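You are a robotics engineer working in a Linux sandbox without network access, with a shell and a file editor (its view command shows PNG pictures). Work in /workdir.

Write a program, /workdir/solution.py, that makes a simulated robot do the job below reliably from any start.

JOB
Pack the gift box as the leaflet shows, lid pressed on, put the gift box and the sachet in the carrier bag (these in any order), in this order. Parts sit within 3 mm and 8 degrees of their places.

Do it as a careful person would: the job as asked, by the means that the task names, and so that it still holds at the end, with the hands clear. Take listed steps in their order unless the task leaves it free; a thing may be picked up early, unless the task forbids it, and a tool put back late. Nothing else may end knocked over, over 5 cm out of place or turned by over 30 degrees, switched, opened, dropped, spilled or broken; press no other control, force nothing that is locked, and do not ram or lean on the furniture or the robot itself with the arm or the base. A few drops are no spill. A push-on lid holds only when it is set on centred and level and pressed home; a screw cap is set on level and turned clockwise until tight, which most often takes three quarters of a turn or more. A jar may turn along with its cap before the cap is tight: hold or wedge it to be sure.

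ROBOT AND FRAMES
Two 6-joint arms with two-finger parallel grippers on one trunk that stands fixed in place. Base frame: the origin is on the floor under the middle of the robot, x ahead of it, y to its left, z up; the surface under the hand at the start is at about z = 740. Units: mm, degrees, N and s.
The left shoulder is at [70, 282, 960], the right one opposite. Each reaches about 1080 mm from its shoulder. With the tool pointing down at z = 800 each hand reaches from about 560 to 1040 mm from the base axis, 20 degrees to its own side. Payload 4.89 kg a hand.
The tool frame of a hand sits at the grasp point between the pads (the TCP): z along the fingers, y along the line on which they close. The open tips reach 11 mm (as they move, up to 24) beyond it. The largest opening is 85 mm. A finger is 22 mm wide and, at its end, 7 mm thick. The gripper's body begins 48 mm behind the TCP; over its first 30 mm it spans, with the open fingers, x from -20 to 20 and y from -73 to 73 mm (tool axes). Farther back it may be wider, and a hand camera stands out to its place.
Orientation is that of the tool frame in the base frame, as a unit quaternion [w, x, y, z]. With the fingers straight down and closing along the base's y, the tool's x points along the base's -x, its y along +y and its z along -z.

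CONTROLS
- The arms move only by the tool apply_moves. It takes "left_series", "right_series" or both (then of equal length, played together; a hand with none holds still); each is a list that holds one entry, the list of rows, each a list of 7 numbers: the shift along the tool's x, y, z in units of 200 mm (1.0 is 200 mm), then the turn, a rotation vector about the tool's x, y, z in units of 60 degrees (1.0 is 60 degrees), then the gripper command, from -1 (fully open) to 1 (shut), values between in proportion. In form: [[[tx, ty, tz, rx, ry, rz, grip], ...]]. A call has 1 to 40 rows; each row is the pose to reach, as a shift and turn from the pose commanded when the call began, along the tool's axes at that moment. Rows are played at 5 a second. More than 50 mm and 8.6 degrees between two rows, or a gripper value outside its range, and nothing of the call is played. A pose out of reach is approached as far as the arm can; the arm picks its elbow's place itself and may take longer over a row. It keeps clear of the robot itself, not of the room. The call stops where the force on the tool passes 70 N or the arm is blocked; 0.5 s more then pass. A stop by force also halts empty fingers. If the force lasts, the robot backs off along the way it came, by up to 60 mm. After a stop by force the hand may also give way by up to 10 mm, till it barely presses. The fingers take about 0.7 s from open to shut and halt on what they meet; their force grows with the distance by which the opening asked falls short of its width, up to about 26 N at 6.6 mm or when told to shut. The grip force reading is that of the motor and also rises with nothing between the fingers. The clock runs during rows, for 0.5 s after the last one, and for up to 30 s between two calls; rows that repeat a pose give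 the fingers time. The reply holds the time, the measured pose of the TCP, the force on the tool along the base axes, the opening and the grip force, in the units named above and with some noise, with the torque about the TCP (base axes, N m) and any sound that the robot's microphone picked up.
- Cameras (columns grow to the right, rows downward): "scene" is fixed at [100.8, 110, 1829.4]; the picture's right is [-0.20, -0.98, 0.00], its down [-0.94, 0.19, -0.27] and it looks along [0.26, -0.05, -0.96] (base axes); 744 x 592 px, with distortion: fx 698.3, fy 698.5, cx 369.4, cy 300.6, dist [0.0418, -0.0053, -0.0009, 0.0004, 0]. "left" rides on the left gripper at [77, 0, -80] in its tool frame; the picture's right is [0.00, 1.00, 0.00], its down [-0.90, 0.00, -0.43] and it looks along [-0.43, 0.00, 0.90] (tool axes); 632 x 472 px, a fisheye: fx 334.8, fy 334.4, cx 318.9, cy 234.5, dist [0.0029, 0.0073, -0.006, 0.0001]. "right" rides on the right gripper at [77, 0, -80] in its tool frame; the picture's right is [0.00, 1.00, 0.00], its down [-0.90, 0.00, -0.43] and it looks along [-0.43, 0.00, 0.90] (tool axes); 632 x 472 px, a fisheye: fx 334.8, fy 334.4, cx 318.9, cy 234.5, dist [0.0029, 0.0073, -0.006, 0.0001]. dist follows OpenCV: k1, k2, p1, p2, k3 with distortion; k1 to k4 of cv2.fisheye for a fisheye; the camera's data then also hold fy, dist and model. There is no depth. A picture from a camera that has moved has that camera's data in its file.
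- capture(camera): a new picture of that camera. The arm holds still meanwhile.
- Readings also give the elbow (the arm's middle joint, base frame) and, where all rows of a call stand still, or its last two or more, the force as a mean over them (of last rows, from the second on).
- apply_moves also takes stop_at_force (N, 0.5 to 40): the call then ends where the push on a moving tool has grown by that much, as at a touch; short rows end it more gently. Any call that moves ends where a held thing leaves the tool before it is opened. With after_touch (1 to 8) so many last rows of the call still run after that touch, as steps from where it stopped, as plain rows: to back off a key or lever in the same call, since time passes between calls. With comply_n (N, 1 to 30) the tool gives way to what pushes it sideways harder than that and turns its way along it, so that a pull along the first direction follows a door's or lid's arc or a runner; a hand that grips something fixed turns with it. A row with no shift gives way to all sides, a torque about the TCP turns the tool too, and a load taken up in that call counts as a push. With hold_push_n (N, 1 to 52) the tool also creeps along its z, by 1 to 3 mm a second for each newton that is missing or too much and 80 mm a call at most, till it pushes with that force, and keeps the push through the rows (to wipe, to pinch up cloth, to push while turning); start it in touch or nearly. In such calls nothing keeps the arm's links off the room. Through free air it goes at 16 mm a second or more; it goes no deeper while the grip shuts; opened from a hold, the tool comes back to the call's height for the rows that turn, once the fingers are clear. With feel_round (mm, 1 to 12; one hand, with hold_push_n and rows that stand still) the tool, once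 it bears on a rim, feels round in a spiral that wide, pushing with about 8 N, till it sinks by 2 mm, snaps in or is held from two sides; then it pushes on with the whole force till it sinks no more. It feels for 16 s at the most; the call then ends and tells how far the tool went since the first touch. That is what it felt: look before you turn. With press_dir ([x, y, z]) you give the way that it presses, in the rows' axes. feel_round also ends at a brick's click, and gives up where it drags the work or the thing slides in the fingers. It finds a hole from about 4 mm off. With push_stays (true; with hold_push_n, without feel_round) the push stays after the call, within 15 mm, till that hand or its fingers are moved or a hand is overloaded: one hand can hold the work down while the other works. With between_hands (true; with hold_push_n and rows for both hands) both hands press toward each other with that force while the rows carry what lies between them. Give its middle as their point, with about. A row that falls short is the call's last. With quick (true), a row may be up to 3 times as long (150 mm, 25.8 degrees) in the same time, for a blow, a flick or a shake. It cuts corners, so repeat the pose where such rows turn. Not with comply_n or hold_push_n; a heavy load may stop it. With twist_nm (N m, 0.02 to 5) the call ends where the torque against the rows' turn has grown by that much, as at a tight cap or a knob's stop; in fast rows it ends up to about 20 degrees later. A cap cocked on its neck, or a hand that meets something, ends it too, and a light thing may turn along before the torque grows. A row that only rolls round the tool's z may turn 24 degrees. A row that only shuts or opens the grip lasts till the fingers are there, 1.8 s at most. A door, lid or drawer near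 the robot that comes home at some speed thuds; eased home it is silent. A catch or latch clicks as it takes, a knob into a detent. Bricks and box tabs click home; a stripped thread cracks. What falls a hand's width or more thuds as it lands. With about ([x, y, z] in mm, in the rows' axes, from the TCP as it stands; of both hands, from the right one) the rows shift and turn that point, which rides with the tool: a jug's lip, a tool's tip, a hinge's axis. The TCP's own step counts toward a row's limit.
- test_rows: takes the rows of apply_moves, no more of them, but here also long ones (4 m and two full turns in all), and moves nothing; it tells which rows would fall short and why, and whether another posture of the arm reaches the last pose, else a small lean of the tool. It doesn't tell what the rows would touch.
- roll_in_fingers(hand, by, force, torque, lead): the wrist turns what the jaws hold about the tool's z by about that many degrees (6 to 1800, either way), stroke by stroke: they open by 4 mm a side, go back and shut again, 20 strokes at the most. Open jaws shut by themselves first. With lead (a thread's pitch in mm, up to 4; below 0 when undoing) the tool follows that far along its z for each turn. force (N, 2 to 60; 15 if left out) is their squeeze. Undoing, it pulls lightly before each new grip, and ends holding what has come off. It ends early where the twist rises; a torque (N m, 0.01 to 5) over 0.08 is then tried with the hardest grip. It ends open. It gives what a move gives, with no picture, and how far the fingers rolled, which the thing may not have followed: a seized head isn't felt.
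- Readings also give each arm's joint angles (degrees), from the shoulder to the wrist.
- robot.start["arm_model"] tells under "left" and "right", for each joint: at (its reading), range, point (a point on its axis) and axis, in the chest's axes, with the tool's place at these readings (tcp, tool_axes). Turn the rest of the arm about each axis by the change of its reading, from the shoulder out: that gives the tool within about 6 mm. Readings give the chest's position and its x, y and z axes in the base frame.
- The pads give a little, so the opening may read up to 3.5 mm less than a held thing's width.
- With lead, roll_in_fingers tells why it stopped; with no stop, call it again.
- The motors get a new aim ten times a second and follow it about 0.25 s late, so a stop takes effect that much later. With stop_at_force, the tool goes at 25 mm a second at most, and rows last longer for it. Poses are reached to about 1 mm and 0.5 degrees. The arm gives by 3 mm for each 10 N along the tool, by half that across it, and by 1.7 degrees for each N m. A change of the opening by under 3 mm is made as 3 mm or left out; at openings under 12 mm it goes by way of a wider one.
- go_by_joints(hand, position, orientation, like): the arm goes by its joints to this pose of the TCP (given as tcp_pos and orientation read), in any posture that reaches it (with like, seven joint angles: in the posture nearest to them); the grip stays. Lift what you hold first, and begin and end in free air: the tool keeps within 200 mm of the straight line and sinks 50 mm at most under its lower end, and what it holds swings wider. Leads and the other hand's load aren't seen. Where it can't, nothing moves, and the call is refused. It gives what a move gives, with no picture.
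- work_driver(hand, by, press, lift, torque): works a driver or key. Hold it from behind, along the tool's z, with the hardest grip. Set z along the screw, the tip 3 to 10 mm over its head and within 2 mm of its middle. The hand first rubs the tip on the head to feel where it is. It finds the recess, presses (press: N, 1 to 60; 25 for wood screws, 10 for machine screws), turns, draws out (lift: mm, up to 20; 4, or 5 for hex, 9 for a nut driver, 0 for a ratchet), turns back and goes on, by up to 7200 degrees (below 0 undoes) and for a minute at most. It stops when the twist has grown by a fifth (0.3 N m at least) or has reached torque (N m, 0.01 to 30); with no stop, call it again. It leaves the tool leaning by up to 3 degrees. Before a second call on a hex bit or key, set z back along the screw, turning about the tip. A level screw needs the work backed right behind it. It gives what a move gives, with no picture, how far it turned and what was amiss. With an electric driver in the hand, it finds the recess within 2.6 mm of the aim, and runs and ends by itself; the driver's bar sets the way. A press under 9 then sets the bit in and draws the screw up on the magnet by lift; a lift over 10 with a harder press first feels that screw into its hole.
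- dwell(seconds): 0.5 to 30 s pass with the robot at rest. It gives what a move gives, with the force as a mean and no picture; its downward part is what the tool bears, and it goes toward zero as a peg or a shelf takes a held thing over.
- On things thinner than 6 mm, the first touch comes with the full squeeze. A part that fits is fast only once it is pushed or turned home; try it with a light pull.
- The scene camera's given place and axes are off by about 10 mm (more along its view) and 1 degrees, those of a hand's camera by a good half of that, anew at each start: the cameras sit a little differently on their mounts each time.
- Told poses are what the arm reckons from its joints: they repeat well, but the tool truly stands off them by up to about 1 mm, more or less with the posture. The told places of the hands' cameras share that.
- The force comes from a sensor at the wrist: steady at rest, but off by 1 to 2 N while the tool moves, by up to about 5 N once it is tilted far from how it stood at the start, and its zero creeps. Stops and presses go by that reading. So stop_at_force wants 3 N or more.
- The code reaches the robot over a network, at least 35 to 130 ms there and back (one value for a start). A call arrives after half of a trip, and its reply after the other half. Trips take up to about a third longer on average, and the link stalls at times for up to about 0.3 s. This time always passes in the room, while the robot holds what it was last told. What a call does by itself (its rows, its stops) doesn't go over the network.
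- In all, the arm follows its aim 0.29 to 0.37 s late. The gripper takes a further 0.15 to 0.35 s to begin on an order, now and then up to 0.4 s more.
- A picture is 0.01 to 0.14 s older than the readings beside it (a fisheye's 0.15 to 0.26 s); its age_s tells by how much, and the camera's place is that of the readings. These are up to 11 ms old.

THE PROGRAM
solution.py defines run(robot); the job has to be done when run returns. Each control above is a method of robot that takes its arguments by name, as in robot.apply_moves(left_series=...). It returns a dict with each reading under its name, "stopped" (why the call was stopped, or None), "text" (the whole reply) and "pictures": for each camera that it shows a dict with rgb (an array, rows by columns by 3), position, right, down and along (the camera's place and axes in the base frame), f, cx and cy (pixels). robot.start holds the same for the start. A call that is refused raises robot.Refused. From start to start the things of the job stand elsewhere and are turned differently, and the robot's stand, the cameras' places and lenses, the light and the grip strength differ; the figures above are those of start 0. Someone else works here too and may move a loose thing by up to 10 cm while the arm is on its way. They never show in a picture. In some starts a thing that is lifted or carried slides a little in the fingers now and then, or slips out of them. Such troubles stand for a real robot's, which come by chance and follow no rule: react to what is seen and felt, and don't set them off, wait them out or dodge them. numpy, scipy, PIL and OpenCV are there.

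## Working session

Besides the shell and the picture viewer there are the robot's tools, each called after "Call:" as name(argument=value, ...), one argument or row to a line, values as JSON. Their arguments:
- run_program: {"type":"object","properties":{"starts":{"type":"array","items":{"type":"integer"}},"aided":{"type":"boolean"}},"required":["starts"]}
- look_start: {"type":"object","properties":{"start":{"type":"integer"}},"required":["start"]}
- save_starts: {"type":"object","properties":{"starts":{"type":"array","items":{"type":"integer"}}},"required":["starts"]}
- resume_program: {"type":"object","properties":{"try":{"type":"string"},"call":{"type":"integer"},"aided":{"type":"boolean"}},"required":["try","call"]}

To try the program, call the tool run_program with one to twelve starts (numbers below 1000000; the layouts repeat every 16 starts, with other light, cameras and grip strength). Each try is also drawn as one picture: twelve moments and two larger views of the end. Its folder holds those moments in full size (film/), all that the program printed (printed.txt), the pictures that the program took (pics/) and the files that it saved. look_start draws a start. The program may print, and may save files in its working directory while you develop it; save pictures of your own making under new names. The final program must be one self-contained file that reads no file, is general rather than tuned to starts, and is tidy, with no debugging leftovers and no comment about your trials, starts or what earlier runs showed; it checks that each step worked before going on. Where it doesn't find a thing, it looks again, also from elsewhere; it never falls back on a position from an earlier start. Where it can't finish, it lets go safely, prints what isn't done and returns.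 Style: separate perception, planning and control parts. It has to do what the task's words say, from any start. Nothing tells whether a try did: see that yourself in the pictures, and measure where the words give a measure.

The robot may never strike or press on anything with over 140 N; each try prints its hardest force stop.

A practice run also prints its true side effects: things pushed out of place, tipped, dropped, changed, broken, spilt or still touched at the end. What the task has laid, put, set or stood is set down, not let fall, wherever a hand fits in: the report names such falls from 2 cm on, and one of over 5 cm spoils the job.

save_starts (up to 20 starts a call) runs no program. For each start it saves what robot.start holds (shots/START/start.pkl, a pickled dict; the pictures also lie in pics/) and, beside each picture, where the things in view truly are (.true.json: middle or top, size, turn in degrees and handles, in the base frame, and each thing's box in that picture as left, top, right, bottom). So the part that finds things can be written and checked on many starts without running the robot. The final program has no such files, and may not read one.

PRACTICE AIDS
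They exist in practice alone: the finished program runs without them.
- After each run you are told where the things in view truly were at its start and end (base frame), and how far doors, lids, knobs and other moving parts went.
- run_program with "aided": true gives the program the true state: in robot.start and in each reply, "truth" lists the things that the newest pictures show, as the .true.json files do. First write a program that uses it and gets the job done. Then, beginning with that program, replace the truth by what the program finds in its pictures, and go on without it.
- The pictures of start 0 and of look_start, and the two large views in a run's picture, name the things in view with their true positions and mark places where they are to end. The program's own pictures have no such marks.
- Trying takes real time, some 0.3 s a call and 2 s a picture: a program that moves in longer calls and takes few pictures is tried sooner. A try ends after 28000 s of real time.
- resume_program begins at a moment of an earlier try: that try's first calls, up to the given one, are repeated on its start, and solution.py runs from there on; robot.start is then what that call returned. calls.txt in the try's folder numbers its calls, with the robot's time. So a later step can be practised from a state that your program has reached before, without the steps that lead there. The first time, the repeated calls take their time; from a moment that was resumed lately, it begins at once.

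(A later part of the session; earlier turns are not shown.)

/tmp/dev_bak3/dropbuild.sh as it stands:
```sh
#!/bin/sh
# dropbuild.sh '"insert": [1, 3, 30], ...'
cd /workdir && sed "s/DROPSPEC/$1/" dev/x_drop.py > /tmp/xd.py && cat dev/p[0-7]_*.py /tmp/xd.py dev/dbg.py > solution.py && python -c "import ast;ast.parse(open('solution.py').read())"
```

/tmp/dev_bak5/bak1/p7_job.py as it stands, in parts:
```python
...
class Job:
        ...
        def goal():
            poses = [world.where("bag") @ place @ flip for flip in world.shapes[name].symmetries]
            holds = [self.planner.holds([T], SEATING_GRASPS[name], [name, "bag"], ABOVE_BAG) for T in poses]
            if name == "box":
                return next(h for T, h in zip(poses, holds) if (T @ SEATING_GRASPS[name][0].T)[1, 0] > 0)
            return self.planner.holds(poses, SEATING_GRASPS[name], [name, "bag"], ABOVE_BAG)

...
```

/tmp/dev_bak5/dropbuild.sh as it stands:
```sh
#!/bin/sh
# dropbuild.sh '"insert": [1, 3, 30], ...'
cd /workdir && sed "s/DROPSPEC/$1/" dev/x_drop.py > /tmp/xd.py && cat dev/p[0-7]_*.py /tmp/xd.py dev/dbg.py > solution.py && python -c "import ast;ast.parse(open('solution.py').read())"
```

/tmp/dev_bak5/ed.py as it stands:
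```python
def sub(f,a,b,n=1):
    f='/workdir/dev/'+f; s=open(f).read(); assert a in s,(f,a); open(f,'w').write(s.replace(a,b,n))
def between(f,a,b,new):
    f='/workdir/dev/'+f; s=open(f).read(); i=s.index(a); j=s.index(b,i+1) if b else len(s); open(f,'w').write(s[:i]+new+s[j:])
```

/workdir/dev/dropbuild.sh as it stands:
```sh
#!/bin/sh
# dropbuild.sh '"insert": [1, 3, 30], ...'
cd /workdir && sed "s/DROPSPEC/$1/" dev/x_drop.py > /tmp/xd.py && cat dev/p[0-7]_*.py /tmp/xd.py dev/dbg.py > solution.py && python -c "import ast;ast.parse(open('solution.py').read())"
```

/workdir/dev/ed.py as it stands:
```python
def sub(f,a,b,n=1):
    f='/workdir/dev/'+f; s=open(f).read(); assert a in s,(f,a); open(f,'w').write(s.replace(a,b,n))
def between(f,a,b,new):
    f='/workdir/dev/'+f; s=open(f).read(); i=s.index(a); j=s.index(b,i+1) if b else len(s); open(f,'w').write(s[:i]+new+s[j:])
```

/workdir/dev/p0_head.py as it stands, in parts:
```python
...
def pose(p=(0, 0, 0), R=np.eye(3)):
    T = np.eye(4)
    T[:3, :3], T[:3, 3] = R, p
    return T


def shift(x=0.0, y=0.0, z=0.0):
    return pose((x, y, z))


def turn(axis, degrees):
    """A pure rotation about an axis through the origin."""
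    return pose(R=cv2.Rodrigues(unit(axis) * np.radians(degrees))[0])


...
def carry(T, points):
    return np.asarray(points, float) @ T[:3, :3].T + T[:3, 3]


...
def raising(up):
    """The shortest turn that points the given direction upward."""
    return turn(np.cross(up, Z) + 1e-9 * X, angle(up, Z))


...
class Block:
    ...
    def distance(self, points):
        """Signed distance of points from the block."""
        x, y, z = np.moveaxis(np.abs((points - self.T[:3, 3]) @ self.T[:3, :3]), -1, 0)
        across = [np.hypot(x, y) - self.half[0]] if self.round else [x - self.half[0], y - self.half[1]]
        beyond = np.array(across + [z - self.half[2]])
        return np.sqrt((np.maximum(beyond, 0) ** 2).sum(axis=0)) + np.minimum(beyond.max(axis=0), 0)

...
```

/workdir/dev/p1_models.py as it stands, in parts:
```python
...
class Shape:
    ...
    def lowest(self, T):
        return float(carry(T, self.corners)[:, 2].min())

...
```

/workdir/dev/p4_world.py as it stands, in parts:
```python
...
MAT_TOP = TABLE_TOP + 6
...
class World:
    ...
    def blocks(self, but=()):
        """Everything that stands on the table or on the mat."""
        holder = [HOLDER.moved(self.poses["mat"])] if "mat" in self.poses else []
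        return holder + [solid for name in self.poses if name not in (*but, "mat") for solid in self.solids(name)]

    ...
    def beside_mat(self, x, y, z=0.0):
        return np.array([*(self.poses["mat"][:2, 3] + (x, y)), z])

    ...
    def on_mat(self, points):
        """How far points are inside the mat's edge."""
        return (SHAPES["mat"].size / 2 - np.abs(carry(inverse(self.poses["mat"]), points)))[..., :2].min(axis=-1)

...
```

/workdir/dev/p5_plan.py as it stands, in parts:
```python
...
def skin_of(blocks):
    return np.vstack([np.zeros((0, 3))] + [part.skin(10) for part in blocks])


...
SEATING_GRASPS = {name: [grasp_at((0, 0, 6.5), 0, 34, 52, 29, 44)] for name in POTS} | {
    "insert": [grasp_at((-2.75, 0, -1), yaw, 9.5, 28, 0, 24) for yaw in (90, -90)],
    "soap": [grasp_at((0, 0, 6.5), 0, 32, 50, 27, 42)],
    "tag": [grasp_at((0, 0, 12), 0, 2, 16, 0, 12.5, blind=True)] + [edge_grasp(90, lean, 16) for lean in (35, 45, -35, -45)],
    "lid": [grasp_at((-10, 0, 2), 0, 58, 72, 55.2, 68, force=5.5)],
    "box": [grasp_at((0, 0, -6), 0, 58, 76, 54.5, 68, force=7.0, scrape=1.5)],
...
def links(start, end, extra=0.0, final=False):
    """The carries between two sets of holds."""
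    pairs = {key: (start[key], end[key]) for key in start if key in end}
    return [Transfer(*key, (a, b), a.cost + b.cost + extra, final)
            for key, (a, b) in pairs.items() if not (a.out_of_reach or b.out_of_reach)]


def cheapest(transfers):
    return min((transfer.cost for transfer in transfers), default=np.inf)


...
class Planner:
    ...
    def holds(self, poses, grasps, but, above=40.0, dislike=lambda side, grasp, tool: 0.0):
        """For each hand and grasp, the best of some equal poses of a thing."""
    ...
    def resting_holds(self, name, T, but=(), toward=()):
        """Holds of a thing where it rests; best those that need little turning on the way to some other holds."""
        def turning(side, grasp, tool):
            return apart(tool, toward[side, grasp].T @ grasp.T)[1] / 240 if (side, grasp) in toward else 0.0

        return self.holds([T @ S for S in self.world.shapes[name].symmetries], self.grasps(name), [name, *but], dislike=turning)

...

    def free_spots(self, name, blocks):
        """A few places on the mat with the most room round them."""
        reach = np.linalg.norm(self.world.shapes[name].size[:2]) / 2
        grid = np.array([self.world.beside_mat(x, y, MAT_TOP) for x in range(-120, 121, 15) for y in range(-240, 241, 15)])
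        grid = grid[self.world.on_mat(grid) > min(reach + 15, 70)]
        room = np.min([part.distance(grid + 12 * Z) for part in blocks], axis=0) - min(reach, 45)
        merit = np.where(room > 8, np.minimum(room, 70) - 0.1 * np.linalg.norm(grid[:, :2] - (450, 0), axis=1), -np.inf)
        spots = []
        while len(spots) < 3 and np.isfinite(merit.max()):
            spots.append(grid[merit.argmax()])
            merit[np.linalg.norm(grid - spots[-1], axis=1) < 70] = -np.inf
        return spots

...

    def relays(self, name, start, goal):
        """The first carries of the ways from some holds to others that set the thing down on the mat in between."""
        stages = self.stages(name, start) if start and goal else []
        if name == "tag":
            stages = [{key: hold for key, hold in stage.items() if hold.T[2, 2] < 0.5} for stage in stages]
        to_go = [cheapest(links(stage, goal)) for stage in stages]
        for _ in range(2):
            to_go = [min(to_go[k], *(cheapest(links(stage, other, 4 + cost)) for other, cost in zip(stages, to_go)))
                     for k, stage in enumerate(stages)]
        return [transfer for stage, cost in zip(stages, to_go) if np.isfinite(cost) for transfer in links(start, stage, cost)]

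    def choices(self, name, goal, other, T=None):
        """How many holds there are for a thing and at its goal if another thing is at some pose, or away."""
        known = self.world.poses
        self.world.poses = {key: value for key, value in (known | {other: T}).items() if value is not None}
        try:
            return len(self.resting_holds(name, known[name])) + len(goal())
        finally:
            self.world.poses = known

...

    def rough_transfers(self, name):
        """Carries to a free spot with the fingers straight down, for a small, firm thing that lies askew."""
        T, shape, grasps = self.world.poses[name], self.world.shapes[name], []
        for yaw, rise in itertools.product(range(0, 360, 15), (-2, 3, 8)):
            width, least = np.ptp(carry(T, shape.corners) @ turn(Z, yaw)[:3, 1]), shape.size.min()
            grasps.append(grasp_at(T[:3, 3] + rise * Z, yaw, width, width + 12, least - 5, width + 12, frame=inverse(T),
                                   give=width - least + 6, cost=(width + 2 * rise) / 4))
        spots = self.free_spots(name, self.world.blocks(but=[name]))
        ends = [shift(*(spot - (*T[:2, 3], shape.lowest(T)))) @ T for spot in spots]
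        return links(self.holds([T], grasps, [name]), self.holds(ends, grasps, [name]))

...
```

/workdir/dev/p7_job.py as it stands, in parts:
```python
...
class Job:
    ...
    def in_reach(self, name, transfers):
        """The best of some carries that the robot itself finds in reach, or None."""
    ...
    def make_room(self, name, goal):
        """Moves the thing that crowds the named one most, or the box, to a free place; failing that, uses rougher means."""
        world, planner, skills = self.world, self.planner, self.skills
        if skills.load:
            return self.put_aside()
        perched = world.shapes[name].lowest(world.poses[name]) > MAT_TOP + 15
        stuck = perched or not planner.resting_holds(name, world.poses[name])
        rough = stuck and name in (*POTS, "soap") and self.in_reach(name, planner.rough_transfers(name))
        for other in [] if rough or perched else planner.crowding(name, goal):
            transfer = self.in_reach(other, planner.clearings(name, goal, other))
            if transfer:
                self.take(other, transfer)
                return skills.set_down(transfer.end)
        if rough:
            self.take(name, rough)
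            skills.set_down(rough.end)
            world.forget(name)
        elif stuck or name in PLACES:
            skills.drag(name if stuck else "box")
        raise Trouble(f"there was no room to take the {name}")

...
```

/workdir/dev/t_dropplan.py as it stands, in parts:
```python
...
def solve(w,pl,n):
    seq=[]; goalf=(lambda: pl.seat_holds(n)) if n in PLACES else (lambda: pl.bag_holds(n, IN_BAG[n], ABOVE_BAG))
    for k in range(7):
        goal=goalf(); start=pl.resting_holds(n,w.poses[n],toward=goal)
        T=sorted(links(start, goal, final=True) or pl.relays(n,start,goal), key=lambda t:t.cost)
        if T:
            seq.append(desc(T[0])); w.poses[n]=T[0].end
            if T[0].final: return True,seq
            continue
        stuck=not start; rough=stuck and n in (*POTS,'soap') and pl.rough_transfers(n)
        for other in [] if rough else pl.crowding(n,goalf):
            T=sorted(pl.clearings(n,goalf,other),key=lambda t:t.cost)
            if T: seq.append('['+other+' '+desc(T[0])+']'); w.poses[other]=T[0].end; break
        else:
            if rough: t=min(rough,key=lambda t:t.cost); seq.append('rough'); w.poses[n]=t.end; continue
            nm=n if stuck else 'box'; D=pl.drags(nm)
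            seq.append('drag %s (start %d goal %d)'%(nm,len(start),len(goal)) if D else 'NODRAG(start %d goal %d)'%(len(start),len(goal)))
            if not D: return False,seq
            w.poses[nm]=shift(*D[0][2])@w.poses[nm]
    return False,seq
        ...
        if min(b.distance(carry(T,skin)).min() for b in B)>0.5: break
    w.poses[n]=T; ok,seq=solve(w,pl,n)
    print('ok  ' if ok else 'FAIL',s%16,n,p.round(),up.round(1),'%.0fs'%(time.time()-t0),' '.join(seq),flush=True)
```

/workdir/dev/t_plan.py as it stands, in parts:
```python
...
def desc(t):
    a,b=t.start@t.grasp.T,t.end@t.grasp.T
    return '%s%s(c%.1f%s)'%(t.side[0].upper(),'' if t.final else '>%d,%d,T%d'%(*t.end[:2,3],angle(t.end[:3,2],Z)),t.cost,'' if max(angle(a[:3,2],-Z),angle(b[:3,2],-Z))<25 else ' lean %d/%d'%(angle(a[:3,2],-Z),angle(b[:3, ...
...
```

```bash
cd /workdir; cat > /tmp/e.py <<'EOF'
exec(open('/workdir/dev/ed.py').read())
between('p5_plan.py','''    def free_spots(self, name, blocks):''','''    def relays(self''','''    def free_places(self, name, T):
        """A few places on the mat, with the most room round them, for a thing that is turned as in some pose."""
        world, shape = self.world, self.world.shapes[name]
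        T = shift(*-T[:2, 3], -shape.lowest(T)) @ T
        grid = np.array([world.beside_mat(x, y, MAT_TOP) for x in range(-120, 121, 15) for y in range(-240, 241, 15)])
        skins = grid[:, None] + carry(T, skin_of(shape.solids))
        room = np.min([part.distance(skins).min(axis=1) for part in world.blocks(but=[name])], axis=0)
        merit = np.minimum(room, 70) - 0.1 * np.linalg.norm(grid[:, :2] - (450, 0), axis=1)
        merit[np.minimum(room, world.on_mat(skins).min(axis=1)) < 10] = -np.inf
        places = []
        while len(places) < 3 and np.isfinite(merit.max()):
            places.append(shift(*grid[merit.argmax()]) @ T)
            merit[np.linalg.norm(grid - grid[merit.argmax()], axis=1) < 70] = -np.inf
        return places

    def stages(self, name, start):
        """Holds at free places, with the thing upright, turned by a right angle, or the way up that it starts."""
        shape = self.world.shapes[name]
        rests = shape.rests[:2] + [(up, period) for up, period in shape.rests[2:]
                                   if any(hold.T[2, :3] @ up > 0.9 for hold in start.values())]
        return [self.resting_holds(name, T) for up, period in rests
                for yaw in range(0, (360 if abs(up[2]) < 0.9 else period) or 1, 45)
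                for T in self.free_places(name, turn(Z, yaw) @ raising(up))]

''')
between('p5_plan.py','''    def choices(self''','''    def rough_transfers(self''','''    def freedom(self, name, goal, other, T=None):
        """Grows with the useful holds for a thing and at its goal if another thing is at some pose, or away."""
        known = self.world.poses
        self.world.poses = {key: value for key, value in (known | {other: T}).items() if value is not None}
        try:
            start = self.resting_holds(name, known[name])
            return np.sqrt(len(start)) + np.sqrt(sum(key in start or not key[1].blind for key in goal()))
        finally:
            self.world.poses = known

    def crowding(self, name, goal):
        """The things without which there would be more holds for a thing or at its goal, and at last the box."""
        poses = self.world.poses
        now = self.freedom(name, goal, name, poses[name])
        gains = {other: self.freedom(name, goal, other) - now for other in poses
                 if other in SEATING_GRASPS and other not in (name, "box")}
        helpful = sorted((other for other in gains if gains[other] > 0), key=gains.get, reverse=True)
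        return helpful + ["box"] * (name != "box" and "box" in poses)

    def clearings(self, name, goal, other):
        """Carries of another thing to a free place; best those that leave the most holds for a thing and at its goal."""
        start = self.resting_holds(other, self.world.poses[other])
        stages = [stage for stage in self.stages(other, start) if links(start, stage)]
        now = self.freedom(name, goal, name, self.world.poses[name])
        gains = [self.freedom(name, goal, other, next(iter(stage.values())).T) - now for stage in stages]
        return [transfer for stage, gain in zip(stages, gains) if gain > 0 for transfer in links(start, stage, -5 * gain)]

''')
sub('p5_plan.py','''        spots = self.free_spots(name, self.world.blocks(but=[name]))
        ends = [shift(*(spot - (*T[:2, 3], shape.lowest(T)))) @ T for spot in spots]
        return links(self.holds([T], grasps, [name]), self.holds(ends, grasps, [name]))''','''        return links(self.holds([T], grasps, [name]), self.holds(self.free_places(name, T), grasps, [name]))''')
EOF
python3 /tmp/e.py; grep -n "free_spots\|choices\|shun" dev/p*.py
python3 - <<'EOF'
s=open('/workdir/dev/t_dropplan.py').read()
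s=s.replace("w.poses[n]=T; ok,seq=solve(w,pl,n)","w.poses[n]=T\n    if len(sys.argv)>4 and trial not in eval(sys.argv[4]): continue\n    pickle.dump((dict(w.poses),list(w.packed),w.side_wall,n),open('/tmp/case_%s_%d.pkl'%(sys.argv[1],trial),'wb')); ok,seq=solve(w,pl,n)")
s=s.replace("print('ok  ' if ok else 'FAIL',","print(trial,'ok  ' if ok else 'FAIL',")
s=s.replace("seq.append('['+other+' '+desc(T[0])+']')","seq.append('(%d,%d)['%(len(start),len(goal))+other+' '+desc(T[0])+']')")
open('/workdir/dev/t_dropplan.py','w').write(s)
EOF
(timeout 560 python3 dev/t_dropplan.py 1 14 "tag" > /tmp/dp1.txt 2>&1 &) ; timeout 560 python3 dev/t_dropplan.py 2 14 "tag" > /tmp/dp2.txt 2>&1; cat /tmp/dp1.txt /tmp/dp2.txt
```

```text
0 ok   7 tag [448. -45. 746.] [0. 1. 0.] 35s (10,3)[lid L>452,200,T0(c-1.4)] (12,3)[box R>542,-85,T0(c-6.6)] L>407,-10,T89(c8.2) R(c4.2 lean 45/45)
1 ok   11 tag [359.  43. 746.] [0. 1. 0.] 42s R>351,223,T89(c10.5) L(c7.0 lean 54/34)
2 ok   9 tag [401. 175. 746.] [0. 1. 0.] 36s (0,10)[box R>419,3,T0(c-14.0)] L>434,258,T89(c8.8) R(c4.5 lean 45/45)
3 ok   8 tag [406. 238. 746.] [0. 1. 0.] 31s L>444,314,T89(c10.0) L(c6.6 lean 54/35)
4 ok   14 tag [511.  57. 746.] [-0. -1. -0.] 45s (1,2)[lid L>499,180,T0(c-4.9)] (4,2)[box L>499,-105,T0(c-11.9)] R(c4.1 lean 45/45)
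5 ok   11 tag [387.  34. 746.] [0. 1. 0.] 49s (0,4)[box L>336,208,T0(c-23.9)] L(c5.9 lean 54/35)
6 ok   8 tag [424. 154. 746.] [-0. -1. -0.] 27s L>444,314,T89(c10.0) L(c6.6 lean 54/35)
7 ok   3 tag [454.   3. 746.] [-0. -1. -0.] 32s (11,2)[lid R>481,-243,T0(c-3.9)] (17,2)[box R>571,-93,T0(c-11.6)] R(c4.3 lean 45/45)
8 ok   8 tag [484. 195. 746.] [-0. -1. -0.] 42s (0,4)[sachet L>414,299,T0(c-2.9)] (0,6)[box R>504,14,T0(c-12.0)] L>534,194,T89(c8.0) R(c4.5 lean 45/45)
9 ok   12 tag [480.   5. 746.] [0. 1. 0.] 11s (0,2)[box L>546,158,T0(c-32.0)] L(c4.4 lean 45/45)
10 ok   0 tag [369. 262. 746.] [0. 1. 0.] 20s (7,3)[box R>455,-13,T0(c-6.6)] L>485,242,T89(c8.1) R(c4.4 lean 45/45)
0 ok   13 tag [401.  27. 746.] [0. 1. 0.] 31s (12,2)[lid L>401,268,T0(c-3.8)] (18,2)[box R>491,-2,T0(c-11.6)] R(c4.5 lean 45/45)
1 ok   15 tag [476. 149. 746.] [-0. -1. -0.] 23s (4,2)[box R>466,8,T0(c-18.8)] L>451,338,T89(c8.2) L(c4.6 lean 45/45)
2 ok   11 tag [337.  66. 746.] [0. 1. 0.] 47s R>351,-77,T89(c10.3) L(c6.8 lean 54/34)
3 ok   1 tag [475.  53. 746.] [-0. -1. -0.] 9s L>456,256,T89(c8.3) R(c4.6 lean 45/45)
4 ok   15 tag [466. 121. 746.] [0. 1. 0.] 41s (4,2)[lid L>436,308,T0(c-3.9)] (8,2)[box L>451,-7,T0(c-12.7)] L(c5.9 lean 44/45)
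5 ok   12 tag [466.   4. 746.] [-0. -1. -0.] 18s (4,2)[box L>531,158,T0(c-22.0)] L(c4.4 lean 45/45)
6 ok   1 tag [449.  93. 746.] [0. 1. 0.] 16s drag tag (start 0 goal 10) L>456,256,T89(c8.4) R(c4.6 lean 45/45)
7 ok   15 tag [484. 134. 746.] [-0. -1. -0.] 26s (0,2)[box L>436,308,T0(c-25.1)] R>496,-7,T89(c8.4) L(c4.8 lean 45/45)
8 ok   13 tag [399. 159. 746.] [-0. -1. -0.] 35s (0,2)[box R>491,-17,T0(c-11.6)] drag tag (start 0 goal 10) L>431,223,T89(c8.1) R(c4.4 lean 45/45)
9 ok   4 tag [482.  29. 746.] [-0. -1. -0.] 22s L>377,177,T89(c10.2 lean 44/44) R(c4.3 lean 45/45)
10 ok   14 tag [527. -45. 746.] [-0. -1. -0.] 24s (0,2)[box L>529,180,T0(c-28.9)] R(c7.5 lean 54/35)
11 ok   4 tag [492.  86. 746.] [0. 1. 0.] 23s L>377,177,T89(c9.9 lean 44/44) R(c4.3 lean 45/45)
12 ok   5 tag [377. 188. 746.] [0. 1. 0.] 62s (9,2)[sachet L>487,275,T0(c-0.7)] (10,2)[box L>457,-70,T0(c-11.3)] L>487,110,T89(c8.0) R(c4.4 lean 45/45)
13 ok   3 tag [542. -73. 746.] [-0. -1. -0.] 14s (10,2)[box L>496,87,T0(c-12.4)] R(c5.4 lean 45/45)
```

```bash
cd /workdir; cat > /tmp/e.py <<'EOF'
exec(open('/workdir/dev/ed.py').read())
sub('p7_job.py','''        for other in [] if rough or perched else planner.crowding(name, goal):
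            transfer = self.in_reach(other, planner.clearings(name, goal, other))
''','''        clearings = {} if rough or perched else planner.clearings(name, goal)
        for other in sorted(clearings, key=lambda other: cheapest(clearings[other])):
            transfer = self.in_reach(other, clearings[other])
''')
between('p5_plan.py','''    def crowding(self''','''    def rough_transfers(self''','''    def clearings(self, name, goal):
        """For the box and for what crowds a thing, carries to free places; best those that give it most freedom."""
        poses, found = self.world.poses, {}
        now = self.freedom(name, goal, name, poses[name])
        for other in [other for other in SEATING_GRASPS if other in poses and other != name]:
            if other == "box" or self.freedom(name, goal, other) > now:
                start = self.resting_holds(other, poses[other])
                stages = [stage for stage in self.stages(other, start) if links(start, stage)]
                gains = [self.freedom(name, goal, other, next(iter(stage.values())).T) - now for stage in stages]
                found[other] = [transfer for stage, gain in zip(stages, gains) if gain > 0
                                for transfer in links(start, stage, -5 * gain)]
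        return found

''')
s=open('/workdir/dev/t_dropplan.py').read()
s=s.replace('''for other in [] if rough else pl.crowding(n,goalf):
            T=sorted(pl.clearings(n,goalf,other),key=lambda t:t.cost)''','''C={} if rough else pl.clearings(n,goalf)
        for other in sorted(C,key=lambda o: cheapest(C[o])):
            T=sorted(C[other],key=lambda t:t.cost)''')
open('/workdir/dev/t_dropplan.py','w').write(s)
EOF
python3 /tmp/e.py; (timeout 500 python3 dev/t_dropplan.py 3 14 "tag,soap,clay mask,lid,sachet,insert" > /tmp/dp1.txt 2>&1 &) ; timeout 500 python3 dev/t_plan.py "range(16,32)" 2>&1 | cut -c1-330; cat /tmp/dp1.txt
```

```text
0 24s ins L(c0.2)|fac L(c0.3)|cla L(c0.4)|nig L(c0.5)|soa R(c0.1)|tag R(c0.7)|lid L(c0.3)|box R(c0.9)|sac L>425,2,T99(c7.8) L>395,-43,T0(c3.4 lean 54/44) R(c0.2)
1 25s ins R(c0.2)|fac L(c-0.1)|cla L(c-0.1)|nig L(c-0.1)|soa L(c0.3)|tag R(c0.6)|lid R(c0.3)|box R(c0.8)|sac L>411,-74,T99(c7.7) L>381,1,T0(c3.4 lean 54/44) R(c0.2)
2 6s ins L(c0.2)|fac L(c0.4)|cla R(c-0.1)|nig R(c0.3)|soa L(c0.4)|tag R(c0.7)|lid R(c0.4)|box R(c0.9)|sac R(c0.7)
3 7s ins R(c0.2)|fac R(c-0.2)|cla R(c-0.1)|nig R(c-0.2)|soa R(c-0.1)|tag R(c0.6)|lid R(c0.4)|box R(c0.8)|sac R(c0.7)
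4 29s ins R(c0.2)|fac L>377,162,T0(c0.3 lean 15/30) L(c-0.1)|cla L(c-0.1)|nig L(c-0.1)|soa L(c-0.1)|tag R(c0.6)|lid L(c0.4)|box R(c0.8)|sac R(c0.8)
5 35s ins L(c0.2)|fac L>307,50,T0(c0.9 lean 29/30) R(c-0.3)|cla R(c-0.2)|nig L>307,50,T0(c0.6 lean 30/30) R(c-0.3)|soa L(c0.3)|tag R(c0.6)|lid R(c0.3)|box R(c1.0)|sac R(c1.0)
6 17s ins L(c0.2)|fac L>403,245,T0(c0.6 lean 15/30) R(c0.1)|cla R(c-0.1)|nig R(c-0.2)|soa R(c0.7)|tag R(c0.6)|lid R(c0.3)|box R(c0.9)|sac L(c1.7)
7 18s ins R(c0.2)|fac R(c0.3)|cla L>437,5,T0(c0.3 lean 17/30) R(c-0.1)|nig L(c0.5)|soa R(c0.2)|tag R(c0.5)|lid L(c0.3)|box R(c0.8)|sac L(c2.0)
8 27s ins L(c0.2)|fac L(c-0.0)|cla L>399,284,T0(c0.2 lean 13/30) L(c-0.0)|nig L(c0.2)|soa L>399,284,T0(c0.2) L(c0.0)|tag L(c0.7)|lid R(c0.3)|box R(c1.0)|sac R(c0.6)
9 26s ins L(c0.7)|fac L(c-0.4)|cla L(c-0.4)|nig L(c-0.4)|soa L>419,-12,T89(c12.8 lean 45/44) R>419,-72,T0(c3.6 lean 30/59) L(c0.1)|tag R(c0.4)|lid L(c0.6)|box R(c0.8)|sac R(c1.8)
10 30s ins R(c0.2)|fac L(c-0.1)|cla L>374,236,T89(c7.6) L>374,221,T0(c2.3 lean 44/45) L(c-0.1)|nig L(c0.1)|soa L(c0.0)|tag R(c0.6)|lid R(c0.3)|box R(c0.9)|sac L(c1.9)
11 46s ins R(c0.2)|fac L(c0.5)|cla L>351,-47,T0(c0.5 lean 19/30) R(c-0.1)|nig L>351,-77,T89(c6.3) L>351,-47,T0(c2.2 lean 44/44) R(c-0.1)|soa R(c-0.1)|tag R(c0.5)|lid L(c0.4)|box R(c0.8)|sac R(c0.6)
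12 4s ins R(c0.1)|fac L(c0.7)|cla R(c-0.2)|nig R(c-0.1)|soa R(c0.8)|tag R(c0.5)|lid L(c0.3)|box R(c0.8)|sac R(c1.0)
13 19s ins R(c0.2)|fac R(c0.2)|cla R(c0.0)|nig L>491,148,T0(c0.6 lean 29/30) R(c-0.2)|soa L(c0.5)|tag R(c0.6)|lid L(c0.3)|box R(c0.8)|sac R(c0.9)
14 19s ins R(c0.1)|fac R(c-0.0)|cla R(c-0.2)|nig R(c-0.1)|soa R>409,105,T0(c3.6 lean 44/45) R(c-0.1)|tag R(c0.6)|lid L(c0.3)|box R(c0.8)|sac L(c0.8)
15 15s ins L(c0.2)|fac R(c0.0)|cla L(c0.4)|nig L>376,278,T0(c0.6 lean 13/30) R(c0.3)|soa L(c0.4)|tag L(c0.7)|lid R(c0.3)|box R(c1.0)|sac R(c1.1)
0 ok   12 tag [426. 159. 746.] [0. 1. 0.] 45s (8,2)[box R>516,-112,T0(c-11.7)] L>531,143,T89(c8.0) R(c4.4 lean 45/45)
1 ok   6 clay mask [357. 187. 746.] [1. 0. 0.] 42s R>448,-130,T0(c4.0 lean 30/59) L(c0.6)
2 ok   0 insert [430.  38. 746.] [1. 0. 0.] 5s L>470,242,T0(c3.6 lean 45/45) L(c0.1)
3 ok   2 sachet [589. 243. 746.] [ 0.   1.  -0.2] 10s L>456,-72,T0(c3.7 lean 39/60) R(c0.4)
4 ok   15 lid [353. 110. 746.] [1. 0. 0.] 22s L>376,173,T0(c4.9 lean 45/45) R(c0.3)
5 ok   6 clay mask [316. 194. 740.] [1. 0. 0.] 29s L>388,320,T0(c4.5 lean 30/59) L(c0.3)
6 ok   12 sachet [355. 237. 746.] [0. 0. 1.] 4s R(c1.2)
7 ok   14 tag [462.  90. 746.] [-0. -1. -0.] 39s (12,2)[box R>559,-90,T0(c-11.6)] L>469,210,T89(c8.3) R(c4.4 lean 45/45)
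8 ok   11 insert [381. -50. 746.] [1. 0. 0.] 11s L>351,-107,T89(c9.5 lean 44/44) R>336,-107,T0(c3.2 lean 45/45) L(c0.4)
9 ok   3 tag [532. -30. 746.] [-0. -1. -0.] 26s (8,2)[box R>586,-183,T0(c-11.6)] L(c6.4 lean 44/45)
10 ok   13 clay mask [504.  94. 746.] [0. 0. 1.] 2s R(c-0.2)
11 ok   3 sachet [ 558. -118.  746.] [ 0.   1.  -0.2] 9s L>436,102,T0(c3.4 lean 39/60) R(c0.2)
12 ok   10 soap [497. 124. 746.] [1. 0. 0.] 57s L>524,251,T89(c8.5) L>524,236,T0(c3.4 lean 30/59) L(c0.4)
13 ok   9 clay mask [278. 195. 746.] [1. 0. 0.] 16s R>374,-57,T0(c2.6 lean 30/59) L(c-0.3)
12 ok   7 tag [474.  33. 746.] [0. 1. 0.] 39s (0,3)[box R>542,-100,T0(c-25.3)] L(c5.6 lean 45/45)
13 ok   10 tag [553. 154. 746.] [-0. -1. -0.] 54s L(c6.9 lean 54/34)
```

```bash
cd /workdir; sh dev/dropbuild.sh '"tag": [1, 1, 22]'; wc -l solution.py
```

```text
2451 solution.py
```

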